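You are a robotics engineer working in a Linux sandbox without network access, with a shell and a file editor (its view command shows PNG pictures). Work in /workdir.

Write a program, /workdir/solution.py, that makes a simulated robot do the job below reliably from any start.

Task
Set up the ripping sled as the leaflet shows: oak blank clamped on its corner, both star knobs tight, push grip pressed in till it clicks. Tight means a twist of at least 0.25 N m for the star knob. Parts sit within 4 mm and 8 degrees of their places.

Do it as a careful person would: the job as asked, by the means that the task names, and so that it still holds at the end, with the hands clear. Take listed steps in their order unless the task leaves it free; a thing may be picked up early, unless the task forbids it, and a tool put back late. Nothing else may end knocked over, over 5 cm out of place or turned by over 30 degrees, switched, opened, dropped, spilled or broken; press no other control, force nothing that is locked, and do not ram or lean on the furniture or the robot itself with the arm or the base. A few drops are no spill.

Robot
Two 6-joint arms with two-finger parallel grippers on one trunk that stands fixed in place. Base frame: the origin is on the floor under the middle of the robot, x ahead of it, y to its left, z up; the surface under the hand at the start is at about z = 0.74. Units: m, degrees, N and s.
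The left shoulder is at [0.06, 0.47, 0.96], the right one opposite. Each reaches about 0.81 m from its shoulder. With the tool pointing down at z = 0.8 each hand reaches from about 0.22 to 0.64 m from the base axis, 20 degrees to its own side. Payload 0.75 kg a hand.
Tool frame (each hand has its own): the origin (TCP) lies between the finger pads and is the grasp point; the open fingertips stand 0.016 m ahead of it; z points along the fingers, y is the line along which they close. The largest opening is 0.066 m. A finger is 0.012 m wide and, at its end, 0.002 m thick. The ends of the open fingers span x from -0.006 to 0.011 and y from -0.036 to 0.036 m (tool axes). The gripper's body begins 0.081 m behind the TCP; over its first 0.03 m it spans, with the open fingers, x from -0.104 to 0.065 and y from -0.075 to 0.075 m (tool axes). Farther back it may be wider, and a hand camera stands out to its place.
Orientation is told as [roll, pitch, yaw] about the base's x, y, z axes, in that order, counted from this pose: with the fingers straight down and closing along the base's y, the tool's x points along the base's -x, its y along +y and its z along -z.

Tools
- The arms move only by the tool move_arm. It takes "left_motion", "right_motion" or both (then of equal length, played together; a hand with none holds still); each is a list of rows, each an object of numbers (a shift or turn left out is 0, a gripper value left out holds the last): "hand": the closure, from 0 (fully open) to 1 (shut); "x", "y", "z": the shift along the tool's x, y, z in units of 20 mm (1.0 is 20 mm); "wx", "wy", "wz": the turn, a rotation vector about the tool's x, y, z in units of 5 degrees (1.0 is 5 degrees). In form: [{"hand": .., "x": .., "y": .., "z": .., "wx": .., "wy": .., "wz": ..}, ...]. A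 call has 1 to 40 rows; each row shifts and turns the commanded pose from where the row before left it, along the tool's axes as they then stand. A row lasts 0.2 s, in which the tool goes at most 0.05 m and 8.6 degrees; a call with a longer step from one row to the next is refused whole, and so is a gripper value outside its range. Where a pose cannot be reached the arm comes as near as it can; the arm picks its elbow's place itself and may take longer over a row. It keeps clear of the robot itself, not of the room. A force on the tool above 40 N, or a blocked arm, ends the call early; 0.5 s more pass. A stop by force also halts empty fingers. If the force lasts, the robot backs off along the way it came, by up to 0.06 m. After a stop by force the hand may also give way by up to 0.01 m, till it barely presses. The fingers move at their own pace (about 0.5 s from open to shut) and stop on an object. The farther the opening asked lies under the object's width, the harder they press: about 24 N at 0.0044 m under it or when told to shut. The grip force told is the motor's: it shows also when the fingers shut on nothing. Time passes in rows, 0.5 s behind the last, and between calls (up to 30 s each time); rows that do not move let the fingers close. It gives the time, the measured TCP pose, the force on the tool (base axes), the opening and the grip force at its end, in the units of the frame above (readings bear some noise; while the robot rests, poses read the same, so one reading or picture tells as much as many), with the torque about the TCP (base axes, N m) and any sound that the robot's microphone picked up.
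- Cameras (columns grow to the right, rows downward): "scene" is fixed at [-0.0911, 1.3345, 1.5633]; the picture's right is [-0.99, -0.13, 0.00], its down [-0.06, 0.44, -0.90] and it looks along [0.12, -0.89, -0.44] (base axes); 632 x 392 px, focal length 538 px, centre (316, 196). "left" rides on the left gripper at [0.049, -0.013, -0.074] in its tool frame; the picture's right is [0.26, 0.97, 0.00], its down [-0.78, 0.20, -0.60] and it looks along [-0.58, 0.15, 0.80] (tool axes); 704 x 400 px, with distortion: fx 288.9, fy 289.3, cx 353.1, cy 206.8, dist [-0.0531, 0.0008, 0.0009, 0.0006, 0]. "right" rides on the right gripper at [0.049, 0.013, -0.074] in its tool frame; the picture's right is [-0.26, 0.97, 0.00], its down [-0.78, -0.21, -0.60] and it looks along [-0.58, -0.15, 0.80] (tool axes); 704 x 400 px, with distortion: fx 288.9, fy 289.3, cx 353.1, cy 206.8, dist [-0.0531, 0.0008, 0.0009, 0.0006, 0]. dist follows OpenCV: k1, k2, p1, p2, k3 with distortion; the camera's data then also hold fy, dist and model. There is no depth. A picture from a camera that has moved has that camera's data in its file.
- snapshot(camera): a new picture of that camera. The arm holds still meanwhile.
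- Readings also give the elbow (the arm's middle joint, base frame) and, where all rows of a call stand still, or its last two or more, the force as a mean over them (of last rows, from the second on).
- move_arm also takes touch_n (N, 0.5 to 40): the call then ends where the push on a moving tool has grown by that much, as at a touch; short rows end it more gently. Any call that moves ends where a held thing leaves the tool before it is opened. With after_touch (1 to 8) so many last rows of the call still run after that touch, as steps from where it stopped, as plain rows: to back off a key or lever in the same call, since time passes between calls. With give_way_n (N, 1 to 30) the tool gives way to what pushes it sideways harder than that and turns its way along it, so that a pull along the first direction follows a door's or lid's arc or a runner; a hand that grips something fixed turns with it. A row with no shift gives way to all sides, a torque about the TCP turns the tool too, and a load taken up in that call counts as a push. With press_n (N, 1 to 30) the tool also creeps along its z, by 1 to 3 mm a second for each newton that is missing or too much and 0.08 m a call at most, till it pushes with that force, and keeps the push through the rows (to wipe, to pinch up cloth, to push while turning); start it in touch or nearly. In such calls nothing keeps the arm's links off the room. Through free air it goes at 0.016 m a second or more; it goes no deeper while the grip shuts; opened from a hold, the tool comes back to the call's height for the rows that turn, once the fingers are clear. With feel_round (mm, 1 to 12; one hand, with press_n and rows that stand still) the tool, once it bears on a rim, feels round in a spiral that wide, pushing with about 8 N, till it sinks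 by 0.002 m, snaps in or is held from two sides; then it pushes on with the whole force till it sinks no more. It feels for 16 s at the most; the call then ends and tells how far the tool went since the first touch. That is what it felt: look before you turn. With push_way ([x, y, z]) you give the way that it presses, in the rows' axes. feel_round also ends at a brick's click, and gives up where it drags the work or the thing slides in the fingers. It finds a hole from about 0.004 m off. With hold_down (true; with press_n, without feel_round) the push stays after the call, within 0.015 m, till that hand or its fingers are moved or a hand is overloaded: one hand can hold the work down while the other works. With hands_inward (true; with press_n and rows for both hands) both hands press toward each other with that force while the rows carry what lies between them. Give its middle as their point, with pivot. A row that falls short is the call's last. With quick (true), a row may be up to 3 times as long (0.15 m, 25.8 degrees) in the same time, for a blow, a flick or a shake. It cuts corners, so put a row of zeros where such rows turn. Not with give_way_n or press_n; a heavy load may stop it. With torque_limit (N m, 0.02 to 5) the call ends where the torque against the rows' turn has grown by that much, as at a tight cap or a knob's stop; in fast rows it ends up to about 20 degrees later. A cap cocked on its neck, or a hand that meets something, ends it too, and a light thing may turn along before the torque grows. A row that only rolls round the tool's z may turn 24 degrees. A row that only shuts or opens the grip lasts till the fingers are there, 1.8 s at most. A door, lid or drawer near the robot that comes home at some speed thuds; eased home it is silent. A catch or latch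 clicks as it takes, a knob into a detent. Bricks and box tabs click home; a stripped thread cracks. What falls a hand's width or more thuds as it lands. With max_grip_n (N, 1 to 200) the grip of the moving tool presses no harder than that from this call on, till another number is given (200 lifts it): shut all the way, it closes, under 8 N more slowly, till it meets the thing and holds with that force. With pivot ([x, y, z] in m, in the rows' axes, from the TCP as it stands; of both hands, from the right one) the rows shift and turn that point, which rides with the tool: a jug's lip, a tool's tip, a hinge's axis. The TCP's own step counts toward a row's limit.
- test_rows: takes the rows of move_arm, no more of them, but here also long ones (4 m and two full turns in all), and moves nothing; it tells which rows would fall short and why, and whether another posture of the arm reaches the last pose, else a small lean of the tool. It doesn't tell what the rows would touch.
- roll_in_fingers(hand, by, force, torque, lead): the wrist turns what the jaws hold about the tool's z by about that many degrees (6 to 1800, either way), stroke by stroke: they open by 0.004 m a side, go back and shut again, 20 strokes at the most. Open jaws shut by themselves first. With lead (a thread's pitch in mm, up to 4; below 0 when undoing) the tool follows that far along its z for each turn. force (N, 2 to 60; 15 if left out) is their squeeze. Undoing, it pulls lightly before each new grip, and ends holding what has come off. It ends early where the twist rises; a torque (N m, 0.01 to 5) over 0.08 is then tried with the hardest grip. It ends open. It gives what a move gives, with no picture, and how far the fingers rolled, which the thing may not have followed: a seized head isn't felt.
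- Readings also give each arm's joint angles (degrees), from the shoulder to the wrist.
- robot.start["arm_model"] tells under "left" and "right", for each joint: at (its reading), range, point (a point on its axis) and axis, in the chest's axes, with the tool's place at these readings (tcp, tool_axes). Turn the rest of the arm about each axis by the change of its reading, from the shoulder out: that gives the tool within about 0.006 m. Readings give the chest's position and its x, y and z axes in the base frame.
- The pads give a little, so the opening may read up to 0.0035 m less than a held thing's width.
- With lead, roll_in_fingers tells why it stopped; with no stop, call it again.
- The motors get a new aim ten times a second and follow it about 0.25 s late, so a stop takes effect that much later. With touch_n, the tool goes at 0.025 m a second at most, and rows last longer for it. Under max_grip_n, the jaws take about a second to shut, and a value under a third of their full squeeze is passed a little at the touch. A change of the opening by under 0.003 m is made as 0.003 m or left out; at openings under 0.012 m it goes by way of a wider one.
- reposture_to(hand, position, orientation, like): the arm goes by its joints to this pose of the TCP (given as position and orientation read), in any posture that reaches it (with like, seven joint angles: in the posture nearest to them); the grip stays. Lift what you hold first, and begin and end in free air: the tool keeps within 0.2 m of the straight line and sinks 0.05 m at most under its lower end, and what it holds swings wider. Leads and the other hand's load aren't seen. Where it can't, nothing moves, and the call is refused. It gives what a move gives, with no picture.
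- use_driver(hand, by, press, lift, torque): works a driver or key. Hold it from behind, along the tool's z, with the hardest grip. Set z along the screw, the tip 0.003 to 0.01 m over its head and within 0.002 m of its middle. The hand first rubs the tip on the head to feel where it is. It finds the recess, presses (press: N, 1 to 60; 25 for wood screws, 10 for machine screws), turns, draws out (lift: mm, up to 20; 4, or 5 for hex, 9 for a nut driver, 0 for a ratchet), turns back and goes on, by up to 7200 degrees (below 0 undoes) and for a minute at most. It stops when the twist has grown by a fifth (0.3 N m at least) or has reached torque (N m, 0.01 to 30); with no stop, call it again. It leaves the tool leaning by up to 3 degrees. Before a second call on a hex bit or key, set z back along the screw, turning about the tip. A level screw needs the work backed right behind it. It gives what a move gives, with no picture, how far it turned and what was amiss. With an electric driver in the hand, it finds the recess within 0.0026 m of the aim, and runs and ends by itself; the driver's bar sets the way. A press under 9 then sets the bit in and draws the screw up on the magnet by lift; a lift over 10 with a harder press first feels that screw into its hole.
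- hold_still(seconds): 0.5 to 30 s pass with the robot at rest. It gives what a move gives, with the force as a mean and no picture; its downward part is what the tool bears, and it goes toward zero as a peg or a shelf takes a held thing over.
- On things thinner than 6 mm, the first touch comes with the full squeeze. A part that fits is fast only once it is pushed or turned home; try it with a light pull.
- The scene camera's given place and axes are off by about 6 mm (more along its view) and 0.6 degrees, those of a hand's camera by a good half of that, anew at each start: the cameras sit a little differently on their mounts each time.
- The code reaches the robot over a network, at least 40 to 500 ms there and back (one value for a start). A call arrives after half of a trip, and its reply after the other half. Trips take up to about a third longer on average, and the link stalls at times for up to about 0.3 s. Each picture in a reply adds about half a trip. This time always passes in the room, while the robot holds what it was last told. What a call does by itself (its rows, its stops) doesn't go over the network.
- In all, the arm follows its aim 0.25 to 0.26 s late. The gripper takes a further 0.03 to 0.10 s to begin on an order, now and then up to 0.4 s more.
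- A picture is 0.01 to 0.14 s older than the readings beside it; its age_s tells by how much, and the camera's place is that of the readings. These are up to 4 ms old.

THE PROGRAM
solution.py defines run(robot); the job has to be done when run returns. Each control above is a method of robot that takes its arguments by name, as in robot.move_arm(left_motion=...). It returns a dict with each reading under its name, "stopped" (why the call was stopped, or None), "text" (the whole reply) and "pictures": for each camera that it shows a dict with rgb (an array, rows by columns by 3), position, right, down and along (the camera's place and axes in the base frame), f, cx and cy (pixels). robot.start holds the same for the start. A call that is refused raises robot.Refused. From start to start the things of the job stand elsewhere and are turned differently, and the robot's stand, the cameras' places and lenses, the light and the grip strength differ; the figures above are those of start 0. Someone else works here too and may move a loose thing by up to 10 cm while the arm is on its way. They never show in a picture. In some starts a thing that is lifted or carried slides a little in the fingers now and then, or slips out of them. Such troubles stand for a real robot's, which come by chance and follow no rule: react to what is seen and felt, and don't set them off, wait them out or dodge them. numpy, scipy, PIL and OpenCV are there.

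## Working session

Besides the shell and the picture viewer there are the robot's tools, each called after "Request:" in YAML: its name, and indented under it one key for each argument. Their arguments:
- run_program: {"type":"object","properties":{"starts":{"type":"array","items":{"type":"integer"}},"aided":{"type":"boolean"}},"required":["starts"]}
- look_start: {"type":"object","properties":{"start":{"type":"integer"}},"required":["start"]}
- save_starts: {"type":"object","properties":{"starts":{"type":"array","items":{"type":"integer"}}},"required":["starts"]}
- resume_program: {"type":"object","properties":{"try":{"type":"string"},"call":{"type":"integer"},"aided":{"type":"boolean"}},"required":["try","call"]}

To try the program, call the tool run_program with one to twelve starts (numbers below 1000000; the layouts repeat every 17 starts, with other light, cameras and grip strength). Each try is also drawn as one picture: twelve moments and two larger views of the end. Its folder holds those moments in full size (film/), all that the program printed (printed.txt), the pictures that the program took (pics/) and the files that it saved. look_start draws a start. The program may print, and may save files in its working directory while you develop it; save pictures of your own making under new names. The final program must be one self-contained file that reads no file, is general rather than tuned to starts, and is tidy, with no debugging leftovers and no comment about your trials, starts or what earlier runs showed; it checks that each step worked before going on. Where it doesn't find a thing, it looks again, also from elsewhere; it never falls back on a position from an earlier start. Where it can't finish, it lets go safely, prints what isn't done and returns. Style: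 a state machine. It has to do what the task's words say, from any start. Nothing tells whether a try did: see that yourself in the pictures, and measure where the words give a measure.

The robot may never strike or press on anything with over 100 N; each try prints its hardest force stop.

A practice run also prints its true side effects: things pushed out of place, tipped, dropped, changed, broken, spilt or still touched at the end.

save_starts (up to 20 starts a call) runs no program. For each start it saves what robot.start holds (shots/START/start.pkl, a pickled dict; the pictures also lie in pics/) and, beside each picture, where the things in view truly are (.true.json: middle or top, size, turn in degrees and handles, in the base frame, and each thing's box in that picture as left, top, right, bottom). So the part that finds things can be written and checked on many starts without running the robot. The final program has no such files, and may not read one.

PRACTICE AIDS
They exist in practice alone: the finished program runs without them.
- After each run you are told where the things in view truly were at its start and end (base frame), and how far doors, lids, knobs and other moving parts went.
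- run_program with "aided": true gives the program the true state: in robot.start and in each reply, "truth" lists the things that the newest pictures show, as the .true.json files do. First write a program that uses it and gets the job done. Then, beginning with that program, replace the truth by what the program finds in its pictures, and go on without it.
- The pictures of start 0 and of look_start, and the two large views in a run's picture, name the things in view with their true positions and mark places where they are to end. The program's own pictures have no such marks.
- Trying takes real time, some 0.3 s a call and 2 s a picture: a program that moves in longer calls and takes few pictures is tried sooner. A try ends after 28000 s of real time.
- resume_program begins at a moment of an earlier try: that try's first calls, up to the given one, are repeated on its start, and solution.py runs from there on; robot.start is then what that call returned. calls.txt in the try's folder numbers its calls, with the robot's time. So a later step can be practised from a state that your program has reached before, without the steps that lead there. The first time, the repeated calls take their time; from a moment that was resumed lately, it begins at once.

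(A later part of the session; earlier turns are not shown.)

View /workdir/v/a.png

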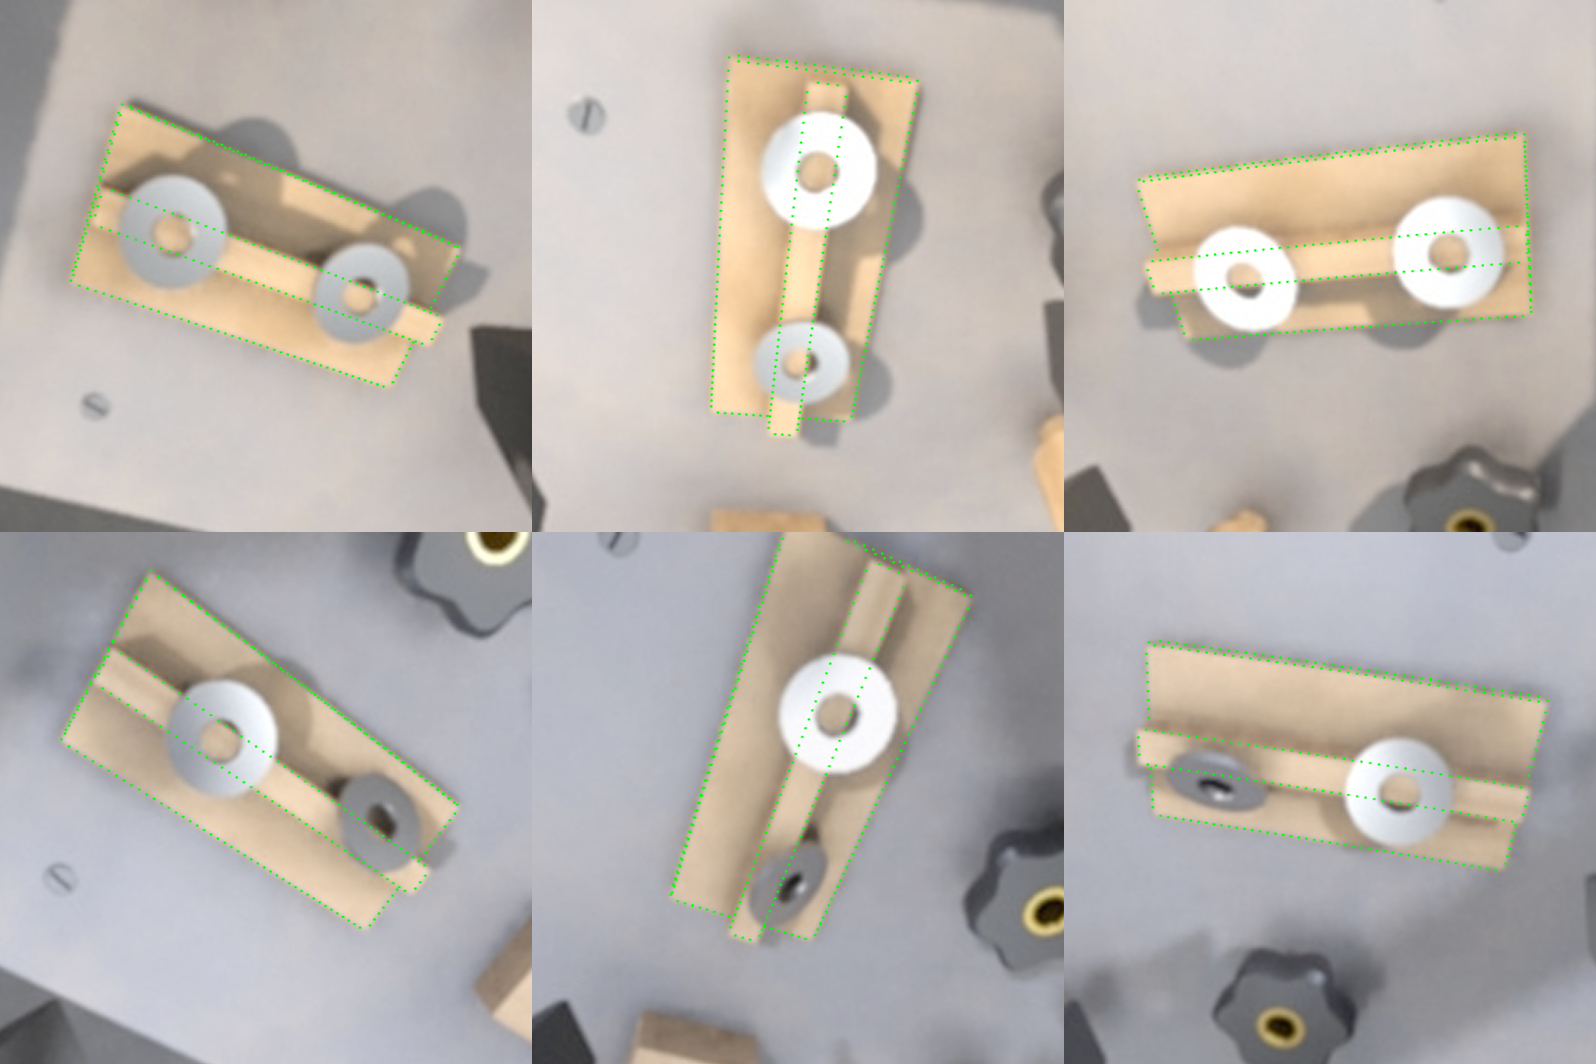

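```bash
cd /workdir; ls; wc -l src/*.py; cat src/e_parts.py
```

```text
armfit.py
base.py
build.py
cal13.py
col.py
dev.py
e1.py
e2.py
e3.py
e4.py
e5.py
e6.py
e7.py
ed.py
fingerfit.py
fitlib.py
jl.py
lay.py
lg.sh
lint.py
mkres.py
mont.py
off.py
old_h_plan.py
old_src10
old_src11
old_src12
old_src13
old_src14
old_src4
old_src5
old_src6
old_src7
old_src8
old_src9
partfit.py
pics
py
runs
shots
show.py
sk.sh
sledfit.py
sledm.py
solution.py
src
start0
t1.py
t10.py
t11.py
t12.py
t13.py
t14.py
t15.py
t16.py
t17.py
t18.py
t19.py
t2.py
t20.py
t21.py
t22.py
t23.py
t24.py
t25.py
t26.py
t27.py
t28.py
t29.py
t3.py
t30.py
t31.py
t31.sh
t32.py
t33.py
t34.py
t35.py
t36.py
t37.py
t38.py
t39.py
t4.py
t40.py
t41.py
t42.py
t43.py
t44.py
t45.py
t46.py
t47.py
t48.py
t49.py
t5.py
t50.py
t51.py
t52.py
t53.py
t54.py
t55.py
t56.py
t57.py
t58.py
t59.py
t6.py
t60.py
t7.py
t8.py
t9.py
tfind.py
v
vis.py
x1.py
x10.txt
x11.py
x2.py
x3.py
x4.py
x6.py
x7.py
x8.py
x9.txt
x9b.txt
xlib.py
   106 src/a_geom.py
   139 src/b_shape.py
   176 src/c_view.py
    55 src/d_hand.py
   180 src/e_parts.py
   369 src/f_arm.py
   121 src/g_space.py
   312 src/h_find.py
   397 src/i_plan.py
   449 src/j_rig.py
   290 src/k_hands.py
   276 src/l_job.py
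    43 src/z_dev.py
  2913 total
from d_hand import *


# ---------------------------------------------------------------- the kit, in millimetres

def mm(*values):
    return np.array(values, float) * MM


def box_shape(size_x, size_y, height, x=0.0, cavities=(), spacing=1.5):
    shape = Shape(spacing * MM)
    outline = rectangle(*mm(size_x, size_y, x))
    shape.cage(outline, 0, height * MM)
    shape.solid(prism_planes(outline, 0, height * MM), cavities)
    return shape


def sled_shape():
    """The origin is the middle of the plate's top; the holes for posts and grip are on its +x side."""
    shape, cavities = Shape(3 * MM), []
    plate = rectangle(*mm(129, 300))
    shape.loop(plate, 0)
    shape.circle(*mm(6.05, 0, 38, 0))
    for side in (-1, 1):
        for size_x, size_y, y, depth in ((49.3, 37.3, 70, 8), (31.2, 17.2, 129, 14)):
            pocket = rectangle(*mm(size_x, size_y, -32, side * y))
            shape.loop(pocket, 0)
            shape.loop(pocket, -depth * MM)
            cavities.append(prism_planes(pocket, -depth * MM, 0.01))
        stud = mm(10, side * 70)
        shape.circle(*mm(6.25, 0, 44, side * 70))
        shape.lathe([mm(3.95, 40), mm(3.95, 74)], *stud)
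        shape.circle(*mm(3.1, 76), *stud)
        shape.solid(prism_planes(polygon(3.95 * MM, *stud), 0, 75.5 * MM))
    shape.solid(prism_planes(plate, -18 * MM, 0), cavities)
    return shape


def vee_shape():
    shape = Shape(1.5 * MM)
    profile = mm((-24, 0), (24, 0), (24, 29.8), (14, 29.8), (0, 15.8), (-14, 29.8), (-24, 29.8))
    for (x, z), (x0, z0) in zip(profile, np.roll(profile, 1, 0)):
        shape.line((x, -18 * MM, z), (x, 18 * MM, z))
        for y in mm(-18, 18):
            shape.line((x, y, z), (x0, y, z0))
    groove = np.array([[1, 0, -1, -15.8 * MM], [-1, 0, -1, -15.8 * MM]]) / math.sqrt(2)
    shape.solid(prism_planes(rectangle(*mm(48, 36)), 0, 29.8 * MM), [groove])
    return shape


def post_shape():
    shape = Shape(1.2 * MM)
    shape.rod(*mm(5.7, 0, 13))
    shape.rod(*mm(11, 13, 62))
    shape.lathe(mm((3.95, 62), (3.95, 73)))
    shape.circle(*mm(3.95, 62))
    shape.circle(*mm(2.55, 74.8))
    shape.solid(prism_planes(polygon(3.95 * MM), *mm(62, 74)))
    return shape


def grip_shape():
    shape = Shape(1.2 * MM)
    profile = mm((12.2, 12.8), (11.4, 19), (9.4, 24), (9.3, 37), (10.8, 44), (14.3, 50), (16.6, 55), (17.4, 60),
                 (17.2, 65), (16.4, 69), (14.5, 72), (9.6, 75.3), (4, 77.3))
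    shape.rod(*mm(5.95, 0, 12.8))
    shape.circle(*profile[0])
    shape.lathe(profile)
    for radius, z0, z1 in ((11.6, 12.8, 18), (9, 18, 74), (13.8, 50, 71.5), (16.2, 55, 68.5)):
        shape.solid(prism_planes(polygon(radius * MM), *mm(z0, z1)))
    return shape


def bar_shape():
    """The origin lies under the stud's hole; the hole for the heel post's pin is on its +x side."""
    shape = box_shape(100.3, 23.8, 15.9, -4)
    for x in (0, 34):
        shape.circle(*mm(4.95, 15.9, x))
    return shape


def washer_shape():
    shape = Shape(1.0 * MM)
    shape.circle(*mm(12.1, 2))
    shape.circle(*mm(4.5, 2))
    shape.solid(prism_planes(polygon(11.8 * MM), 0, 1.8 * MM))
    return shape


def knob_shape():
    """A lobe points along x."""
    shape = Shape(1.2 * MM)
    angle = np.arange(96) * 2 * math.pi / 96
    for mean, z in ((16.75, 23), (18.3, 12.8)):
        radius = mean + 1.57 * np.cos(6 * angle)
        rim = np.c_[radius * np.cos(angle), radius * np.sin(angle), np.full(96, z)] * MM
        shape.add(rim, unit(np.roll(rim, -1, 0) - np.roll(rim, 1, 0)))
    shape.circle(*mm(6.4, 23))
    shape.circle(*mm(4.4, 23))
    shape.circle(*mm(5.1, 0))
    shape.rod(*mm(9.05, 0, 7.3))
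    shape.solid(prism_planes(polygon(9 * MM), *mm(7.3, 13.3)))
    shape.solid(prism_planes(polygon(19.4 * MM, sides=6), *mm(13.3, 22.8)))
    return shape


def blank_shape():
    """The origin is the blank's middle; it is long along y."""
    shape = Shape(2.5 * MM)
    outline = rectangle(*mm(29.2, 238.3))
    shape.cage(outline, *mm(-14.6, 14.6))
    shape.solid(prism_planes(outline, *mm(-14.6, 14.6)))
    return shape


def rack_shape():
    shape = box_shape(176, 36, 18, spacing=2.5)
    for x in (-65, 65):
        shape.circle(*mm(6.5, 18, x))
    return shape


def rail_shape():
    """The holder of the washers: a flat foot with a ridge along it."""
    shape = box_shape(90, 40, 4, spacing=2)
    ridge = rectangle(*mm(90, 8))
    shape.loop(ridge, 12 * MM)
    shape.solid(prism_planes(ridge, 0, 12 * MM))
    return shape


def rest(height, about_x=0, about_y=0):
    return frame(rot_y(about_y * DEG) @ rot_x(about_x * DEG), (0, 0, height * MM))


class Kind:
    """One kind of thing.

    tint: its log red and log blue against green, beside the table's; rests: the ways it can lie, the usual one
    first; turns: how many turns about its z leave it the same; flips: the same for turns about its x or y;
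    pinches: where the fingers may take it: the point between the pads, their axis, the width there, a demerit;
    leans: it may well lie askew; rim: the fingers can take it all round, though it doesn't look the same.
    """

    def __init__(self, name, shape, tint, rests, turns, flips=(1, 1), pinches=(), count=1, leans=False, rim=False):
        self.name, self.shape, self.tint, self.rests, self.turns = name, shape, tint, rests, turns
        self.pinches, self.count, self.leans, self.round = pinches, count, leans, turns > 12
        self.cloud = shape.cloud()
        self.middle = np.round((self.cloud.min(0) + self.cloud.max(0)) / 2, 5)
        self.radius = float(np.linalg.norm(self.cloud - self.middle, axis=1).max())
        self.alike = np.array([shift(*self.middle) @ frame(rot_z(a) @ rot_y(b) @ rot_x(c)) @ shift(*-self.middle)
                               for a in circle(turns) for b in circle(flips[1]) for c in circle(flips[0])])
        self.as_good = np.array([frame(rot_z(a)) for a in circle(24)]) if rim else self.alike

    def lying(self, pose):
        """The number of the rest that this pose comes nearest to."""
        return int(np.argmax([((way @ self.alike)[:, 2, :3] @ pose[2, :3]).max() for way in self.rests]))


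SLED = Kind("sled", sled_shape(), (0.12, -0.27), [rest(21)], 1)
RACK = Kind("rack", rack_shape(), (0.16, -0.26), [rest(0)], 2)
RAIL = Kind("washer rail", rail_shape(), (0.17, -0.28), [rest(0)], 2)
VEE = Kind("vee block", vee_shape(), (0.28, -0.21), [rest(0), rest(24, 0, 90), rest(18, 90), rest(29.8, 180)], 2,
           count=2, pinches=[((0, 0, 15), "y", 36, 0), ((15, 0, 19), "y", 36, 2), ((0, 0, 17), "x", 48, 0.3)])
STOP = Kind("end stop", box_shape(29.4, 15.4, 51.7), (0.74, -0.23), [rest(0), rest(7.7, 90), rest(14.7, 0, 90)], 2, (2, 1),
            count=2, pinches=[((0, 0, z), axis, width, (z - 26) / 20)
                              for z in (26, 35, 44) for axis, width in (("y", 16), ("x", 30))])
GRIP = Kind("push grip", grip_shape(), (0.28, -0.2), [rest(10.1, 0, 83)], 24,
            leans=True, pinches=[((0, 0, 21), "y", 21.6, 0), ((0, 0, 29), "y", 18.8, 0), ((0, 0, 61), "y", 34.8, 1)])
POST = Kind("heel post", post_shape(), (0.23, -0.33), [rest(0), rest(11, 0, 90)], 24,
            count=2, pinches=[((0, 0, z), "y", 22, (z - 28) / 20) for z in (28, 40, 52)])
BLANK = Kind("blank", blank_shape(), (0.21, -0.38), [rest(15)], 2, (1, 4),
             pinches=[((0, y, 0), "x", 30, y / 12) for y in (0, 22)])
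BAR = Kind("clamp bar", bar_shape(), (0.7, -0.07), [rest(0), rest(54.2, 0, -90), rest(11.9, 90)], 1, (2, 1),
           count=2, pinches=[((x, 0, 8.5), "y", 24, abs(x) / 25) for x in (0, 17, -22)] + [((-20, 0, 8), "z", 16, 2)])
WASHER = Kind("washer", washer_shape(), (0, 0), [rest(0), rest(5, 0, 38)], 24,
              count=2, leans=True, pinches=[((0, 0, 1), "y", 24, 0)])
KNOB = Kind("star knob", knob_shape(), (0, 0), [rest(0), rest(8.4, 0, 60), rest(19, 0, 90), rest(23, 180)], 6,
            count=2, rim=True, pinches=[((0, 0, 18), "y", 38.5, 0), ((0, 0, 15.5), "y", 38.5, 3), ((0, 0, 3), "y", 18, 1)])
KINDS = [RACK, RAIL, BLANK, BAR, VEE, STOP, POST, GRIP, KNOB, WASHER]
```

```bash
cd /workdir; cat src/h_find.py
```

```text
from g_space import *


# ---------------------------------------------------------------- finding things

NO_MATCH = Match(np.eye(4), np.zeros((6, 6)), 0.0, 0)


def best(matches):
    return max(matches, key=lambda match: match.merit, default=NO_MATCH)


def surest(matches):
    return sorted(matches, key=lambda match: -match.sureness)


class Thing:
    """A thing on the table, in a hand, or in its seat on the sled."""

    def __init__(self, kind, pose, carrier=None):
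        self.kind = kind
        self.place(pose, carrier)

    def place(self, pose, carrier=None, snug=False):
        """It is at this pose, and from now on rides with the carrier, if any; a snug one can't move on it."""
        self.carrier, self.local, self.snug = carrier, inv(carrier.pose()) @ pose if carrier else pose, snug

    @property
    def pose(self):
        return self.carrier.pose() @ self.local if self.carrier else self.local

    @property
    def middle(self):
        return apply(self.pose, self.kind.middle)


def bodies(things, but=None):
    return [(thing.kind.shape, thing.pose) for thing in things if thing is not but]


def likeness(view, tint):
    """How much each pixel has this tint; no tint at all stands for black. Glare makes a strong tint paler."""
    colour, way, full = view.colour(), np.float32(unit(tint)), norm(tint)
    strength = np.clip(colour[..., :2] @ way, 0.75 * full if full > 0.5 else full, full)
    off = np.linalg.norm(colour[..., :2] - strength[..., None] * way, axis=2) / (0.045 + 0.14 * strength)
    return np.exp(-0.5 * off ** 2) * (1 if any(tint) else np.clip(-colour[..., 2] / 0.25 - 0.4, 0, 1))


def from_above(sight, image, height):
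    """The image laid on a level plane, cell by cell; zero where it doesn't reach."""
    x, y = Space.X[::4, ::4], Space.Y[::4, ::4]
    seen = apply(inv(sight.camera), np.stack([x, y, np.full(x.shape, height)], -1))
    covered = (seen[..., 2] > 0.55 * np.hypot(seen[..., 0], seen[..., 1])) & (np.linalg.norm(seen, axis=2) < 0.62)
    at = np.dstack([sight.view.pixels(seen), covered]).astype(np.float32)
    at = cv2.warpAffine(at, np.array([[4.0, 0, 0], [0, 4, 0]]), Space.X.shape[::-1])
    return cv2.remap(image, np.where(at[..., 2:] > 0.999, at[..., :2], np.float32(-9)), None, cv2.INTER_NEAREST)


def colour_seeds(kind, way, sights, floor, taken, count):
    """The places on the table where the pictures show the most of this kind's colour within its footprint."""
    middle, level = apply(way, kind.middle), floor + np.median(apply(way, kind.cloud)[:, 2])
    total = sum(from_above(sight, np.float32(np.dstack([likeness(sight.view, kind.tint) * sight.view.free,
                                                        sight.view.free])), level) for sight in sights)
    plan = total[..., 0] / (total[..., 1] + 0.4 + len(sights) / 12) * ~taken
    footprint = (apply(way, kind.cloud) - middle)[:, :2]
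    half = int(kind.radius / Space.CELL) + 6
    yaws, responses = np.arange(0, 180, 6 if kind.radius > 0.045 else 30) * DEG, []
    for yaw in yaws:
        inside = np.zeros((2 * half + 1,) * 2, np.float32)
        corners = np.rint((footprint @ rot_z(yaw)[:2, :2].T)[:, ::-1] / Space.CELL + half).astype(np.int32)
        cv2.fillConvexPoly(inside, cv2.convexHull(corners), 1)
        around = cv2.dilate(inside, np.ones((9, 9))) - inside
        responses.append(cv2.filter2D(plan, -1, inside / inside.sum() - 0.7 * around / around.sum()))
    best, seeds = np.max(responses, 0), []
    while len(seeds) < count and best.max() > 0.12:
        cell = np.unravel_index(best.argmax(), best.shape)
        spot = (Space.X[cell], Space.Y[cell], floor)
        seeds.append(frame(rot_z(yaws[np.argmax([response[cell] for response in responses])]), spot))
        best[np.hypot(Space.X - spot[0], Space.Y - spot[1]) < max(0.025, kind.radius / 2)] = 0
    return seeds


def nearest(sights, kind, spot, count):
    """The sights that show the most of a thing at this spot from nearest by."""
    ring = spot + np.c_[polygon(0.7 * kind.radius), np.full(12, 0.01)]
    worth = []
    for sight in sights:
        seen = apply(inv(sight.camera), ring)
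        worth.append((sight.view.shows(sight.view.pixels(seen)) & (seen[:, 2] > 0.03)).mean() / norm(seen.mean(0)))
    return [sights[k] for k in np.argsort(worth)[::-1][:count] if worth[k] > 1.1]


def resting(kind, pose, across, turn, rise, lean):
    """How far a resting thing may be from a pose, in its own axes; millimetres and degrees."""
    change = adjoint(inv(pose) @ shift(*apply(pose, kind.middle)))
    return change @ spread(across, across, rise, lean, lean, turn) @ change.T


def squared(kind, pose, table):
    """The nearest pose in which a thing rests squarely on the table, the rail or the sled; None if it is far from any."""
    way = kind.rests[kind.lying(pose)]
    ups = (way @ kind.alike)[:, 2, :3] @ pose[:3, :3].T
    up, middle = ups[ups[:, 2].argmax()], apply(pose, kind.middle)
    heights = table + apply(way, kind.middle)[2] + mm(0, 12, 21)
    height = heights[np.abs(heights - middle[2]).argmin()]
    if up[2] < math.cos(9 * DEG) or abs(height - middle[2]) > 4.5 * MM:
        return None
    return frame(rot(np.cross(up, UP)) @ pose[:3, :3], [*middle[:2], height]) @ shift(*-kind.middle)


def lay_over(kind, pose, cov, sights, others, widths=(4, 2.5, 1.5, 1, 0.8)):
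    return fit([(sight.view, sight.camera, others) for sight in sights], kind.shape, pose, cov, widths)


def search(kind, way, seed, reach, sights, others, keep=2):
    """Looks for a thing that lies this way within reach of the seed, and gives its best matches."""
    sights = nearest(sights, kind, seed[:3, 3], 3)
    if not sights:
        return []
    if kind.radius > 0.045:
        yaws = [a + half for a in range(-8, 9, 4) for half in (0, 180)[:3 - kind.turns]]
    else:
        upright = abs(way[2, 2]) > 0.99
        yaws = [0] if upright and kind.round else np.arange(0, 360 / (kind.turns if upright else 1), 12)
    steps = np.arange(-reach, reach + MM, 3 * MM)
    shifts = np.array([shift(x, y) for x in steps for y in steps])
    poses, scores = [], []
    for yaw in yaws:
        pose = seed @ frame(rot_z(yaw * DEG)) @ shift(*-apply(way, kind.middle)[:2]) @ way
        poses.append(shifts @ pose)
        scores.append(sum(scan(sight.view, kind.shape, inv(sight.camera) @ pose, inv(pose) @ poses[-1],
                               5 if norm(sight.camera[:3, 3] - seed[:3, 3]) > 0.22 else 9, 80) for sight in sights))
    return [lay_over(kind, pose, resting(kind, pose, 4, 6, *((3, 7) if kind.leans else (1, 0.3))), sights, others)
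            for pose in peaks(np.concatenate(scores), np.concatenate(poses), keep, 9 * MM)]


def roam(sight, shape, pose, cov, others, reach=42):
    """Looks for the sled within so many millimetres, and some degrees, of a pose."""
    steps, heights = np.linspace(-reach, reach, 15), (-20, 0, 20) if cov[2, 2] > (3 * MM) ** 2 else (0,)
    motions = np.array([frame(rot_z(a * DEG), mm(x, y, z))
                        for a in range(-12, 13, 3) for x in steps for y in steps for z in heights])
    scores = scan(sight.view, shape, inv(sight.camera) @ pose, motions, 13)
    return best(fit([(sight.view, sight.camera, others)], shape, pose, cov, (8, 5, 3, 2, 1.2, 0.8, 0.8), pose @ motion)
                for motion in peaks(scores, motions, 4, reach / 5 * MM))


def find_sled(sight, shape, table, cov):
    """The best match for the sled anywhere in a picture."""
    seeds = colour_seeds(SLED, SLED.rests[0], [sight], table, np.zeros(Space.X.shape, bool), 2)
    return best(roam(sight, shape, seed @ frame(rot_z(turn)) @ SLED.rests[0], cov, []) for seed in seeds for turn in circle(2))


def tinted(kind, pose, sights):
    """How much of this kind's colour the pictures show at a pose."""
    inner = apply(pose, 0.6 * kind.cloud[::5] + 0.4 * kind.middle)
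    values = []
    for sight in nearest(sights, kind, apply(pose, kind.middle), 4):
        row, col, shown = sight.view.cell(sight.view.pixels(apply(inv(sight.camera), inner)))
        values += list(likeness(sight.view, kind.tint)[row[shown], col[shown]])
    return np.mean(values) if values else 0.0


def footprints(things, table, margin=0.0):
    heights = np.zeros(Space.X.shape, np.float32)
    for shape, pose in bodies(things):
        Space.stamp(heights, shape, shift(z=-table) @ pose)
    return cv2.distanceTransform(np.uint8(heights < MM), cv2.DIST_L2, 3) * Space.CELL <= margin


def apart(kind, pose, thing):
    """Whether a thing of this kind at this pose is clear of another one's inside."""
    inner = apply(inv(thing.pose) @ pose, 0.5 * (kind.cloud[::4] + kind.middle))
    within = np.any([(inner @ planes[:, :3].T < planes[:, 3]).all(1) for planes, _ in thing.kind.shape.solids], 0)
    return within.mean() < 0.15 and (thing.kind is not kind or norm(apply(pose, kind.middle) - thing.middle) > 0.014)


def is_new(kind, match, sights, known):
    """Whether there is room for a thing of this kind at a match, and its colour; a close match needs less of that."""
    least = np.interp(match.sureness, (0.5, 0.7), (0.4, 0.15))
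    return (all(apart(kind, match.pose, thing) for thing in known)
            and (not any(kind.tint) or tinted(kind, match.pose, sights) > least))


def seeds_for(kind, sights, table, known, count):
    """Where to look for so many things of a kind as they are laid out: each a way to lie, a spot and the reach round it."""
    if kind is WASHER:
        return [(way, thing.pose @ shift(x, 0, 12 * MM - 1.4 * way[2, 3]), 24 * MM)
                for way in kind.rests for thing in known if thing.kind is RAIL for x in mm(-24, 24)]
    way, taken, spares = kind.rests[0], footprints(known, table), 3 if kind.radius > 0.045 else 11
    return [(way, seed, 12 * MM) for seed in colour_seeds(kind, way, sights, table, taken, count + spares)]


def find(kind, seeds, sights, known, count):
    """Up to so many things of this kind near the seeds that are not among the known ones."""
    others, found = bodies(known), []
    matches = [match for way, seed, reach in seeds for match in search(kind, way, seed, reach, sights, others)]
    for match in surest(matches):
        if len(found) >= count and is_new(kind, match, sights, known + found): say("   next", kind.name, match.merit, match.sureness, apply(match.pose, kind.middle) / MM); break  #dev
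        if len(found) < count and match.sureness > 0.43 and is_new(kind, match, sights, known + found):
            found.append(Thing(kind, match.pose))
            say("found", kind.name, match.merit, match.sureness, found[-1].middle / MM, "lying", kind.lying(match.pose))  #dev
    return found


def lies(kind):
    """The turns in which a thing can lie on level ground, at small steps."""
    step, turns = min(12 * DEG, 7 * MM / kind.radius), []
    for way in kind.rests[:1 if kind is WASHER else None]:
        alike = kind.turns if abs(way[2, 2]) > 0.99 else 1
        turns += [rot_z(yaw) @ way[:3, :3] for yaw in np.arange(0, (360 / alike - 4) * DEG, step)]
    return turns


def tumbles(kind):
    """Turns of all sorts; a washer that is seen on edge can't be told from any other edge."""
    turns = Rotation.random(500 if kind.round else 3000, random_state=0).as_matrix()
    return turns[np.abs(turns[:, 2, 2]) > 0.5] if kind is WASHER else turns


def fallen(kind, turns, spot, reach, sights, ground, propped):
    """The scores and the poses of the best guesses for a thing that lies on the ground within reach of a spot.

    A propped thing has to lie where the ground is uneven.
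    """
    steps, marks, poses = np.arange(-reach, reach + MM, 4 * MM), [0.0], [np.eye(4)]
    spots = np.array([(spot[0] + x, spot[1] + y, ground.table) for x in steps for y in steps])
    sights = nearest(sights, kind, np.r_[spot[:2], ground.table], 3)
    tints = [cv2.blur(likeness(sight.view, kind.tint), (5, 5)) for sight in sights if any(kind.tint)]
    backs = [inv(sight.camera) for sight in sights]
    for turn in turns if sights else ():
        cloud = (kind.cloud[::len(kind.cloud) // 50] - kind.middle) @ turn.T
        under = ground.heights[Space.cells(spots[:, None] + cloud)]
        middles = spots + np.outer((under - cloud[:, 2]).max(1), UP)
        if propped:
            middles = middles[np.ptp(ground.heights[Space.cells(spots[:, None] + 1.25 * cloud)], axis=1) > 2 * MM]
        if tints:
            cells = [sight.view.cell(sight.view.pixels(apply(back, middles))) for sight, back in zip(sights, backs)]
            shares = [(tint[row, col] - 0.22) * shown for tint, (row, col, shown) in zip(tints, cells)]
            middles = middles[sum(shares) > 0]
        if len(middles):
            pose = frame(turn, middles.mean(0)) @ shift(*-kind.middle)
            motions = np.tile(np.eye(4), (len(middles), 1, 1))
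            motions[:, :3, 3] = (middles - middles.mean(0)) @ turn
            scores = np.mean([scan(sight.view, kind.shape, back @ pose, motions, 5 if norm(apply(back, spot)) > 0.22 else 9, 60)
                              for sight, back in zip(sights, backs)], 0)
            chosen = np.argsort(-scores)[:1 + 60 // len(turns)]
            marks, poses = marks + list(scores[chosen]), poses + list(pose @ motions[chosen])
    return np.array(marks), np.array(poses)


def misfit(kind, pose, ground, known):
    """How far a thing at this pose would sink into the table or a known thing, or float over them."""
    points = apply(pose, kind.cloud[::3])
    sunk = [np.sort(thing.kind.shape.depth(apply(inv(thing.pose), points)))[-4] for thing in known]
    heights = points[:, 2] - ground.table
    return max(sunk + [-heights.min(), (heights - ground.heights[Space.cells(points)]).min()])


def likeliest(kind, poses, lean, sights, ground, known):
    """The matches, surest first, that these guesses lead to; the thing may lean by so many degrees."""
    others, matches = bodies(known), []
    for pose in poses:
        near = nearest(sights, kind, apply(pose, kind.middle), 4)
        match = lay_over(kind, pose, resting(kind, pose, 4, 8, 3, lean), near, others, (6, 4, 2.5, 1.5, 1, 0.8))
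        match.bonus = 0.1 * (tinted(kind, match.pose, near) - 0.5) - 30 * max(misfit(kind, match.pose, ground, known) - 3 * MM, 0)
        on_edge = kind is WASHER and abs(match.pose[2, 2]) < math.cos(62 * DEG)
        if not on_edge and is_new(kind, match, sights, known):
            matches.append(match)
    return surest(matches)


def pick_out(kind, spot, reach, sights, ground, known):
    """The best match for a thing that lies within reach of a spot in any way at all."""
    matches, middle = [NO_MATCH], shift(*kind.middle)
    for turns, propped, count in ((lies(kind), False, 12), (tumbles(kind), True, 40)):
        if matches[0].sureness < 0.6:
            guesses = peaks(*fallen(kind, turns, spot, reach, sights, ground, propped), count, 8 * MM)
            matches = surest(matches + likeliest(kind, guesses, 10 if propped else 5, sights, ground, known))
    for steps in np.random.default_rng(0).normal(0, np.r_[mm(2.5, 2.5, 2.5), [6 * DEG] * 3], (3, 8, 6)):
        if 0.25 < matches[0].sureness < 0.6:
            guesses = [matches[0].pose @ middle @ nudge(step) @ inv(middle) for step in steps]
            matches = surest(matches + likeliest(kind, guesses, 10, sights, ground, known))
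    return matches[0]


def silhouettes(sight, things):
    """The pixels that these things cover, with a margin."""
    covered = np.zeros(sight.view.free.shape, np.uint8)
    for thing in things:
        seen = apply(inv(sight.camera) @ thing.pose, thing.kind.cloud[::3])
        seen = seen[seen[:, 2] > 0.5 * np.hypot(seen[:, 0], seen[:, 1])]
        if len(seen):
            cv2.fillConvexPoly(covered, cv2.convexHull(np.rint(sight.view.pixels(seen)).astype(np.int32)), 1)
    return cv2.dilate(covered, np.ones((11, 11))) > 0


def carve(sights, table, things):
    """How high things that aren't known reach over each cell, and which cells were seen to be bare table."""
    votes = []
    for sight in sights:
        view = sight.view
        edged = cv2.GaussianBlur(cv2.dilate(view.edges()[0], cv2.getStructuringElement(cv2.MORPH_CROSS, (3, 3))), (0, 0), 1)
        marked = (np.linalg.norm(view.colour()[..., :2], axis=2) > 0.1) | (edged > 0.63)
        telling = (cv2.erode(view.free, np.ones((5, 5))) > 0) & ~silhouettes(sight, things)
        votes.append(np.uint8(np.dstack([marked & telling, ~marked & telling])))
    heights, standing, bare = np.zeros(Space.X.shape, np.float32), True, None
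    for height in np.r_[2:40:6, 40:260:15] * MM:
        marks, clears = np.moveaxis(sum(from_above(sight, vote, table + height) for sight, vote in zip(sights, votes)), 2, 0)
        standing = standing & (marks >= 2) & (marks >= 3.0 * clears)
        heights[standing] = height * 1.25 + MM
        bare = (clears >= 2) & (clears >= 3.0 * marks) if bare is None else bare
    return cv2.dilate(cv2.erode(heights, np.ones((2, 2))), np.ones((3, 3))), bare
```

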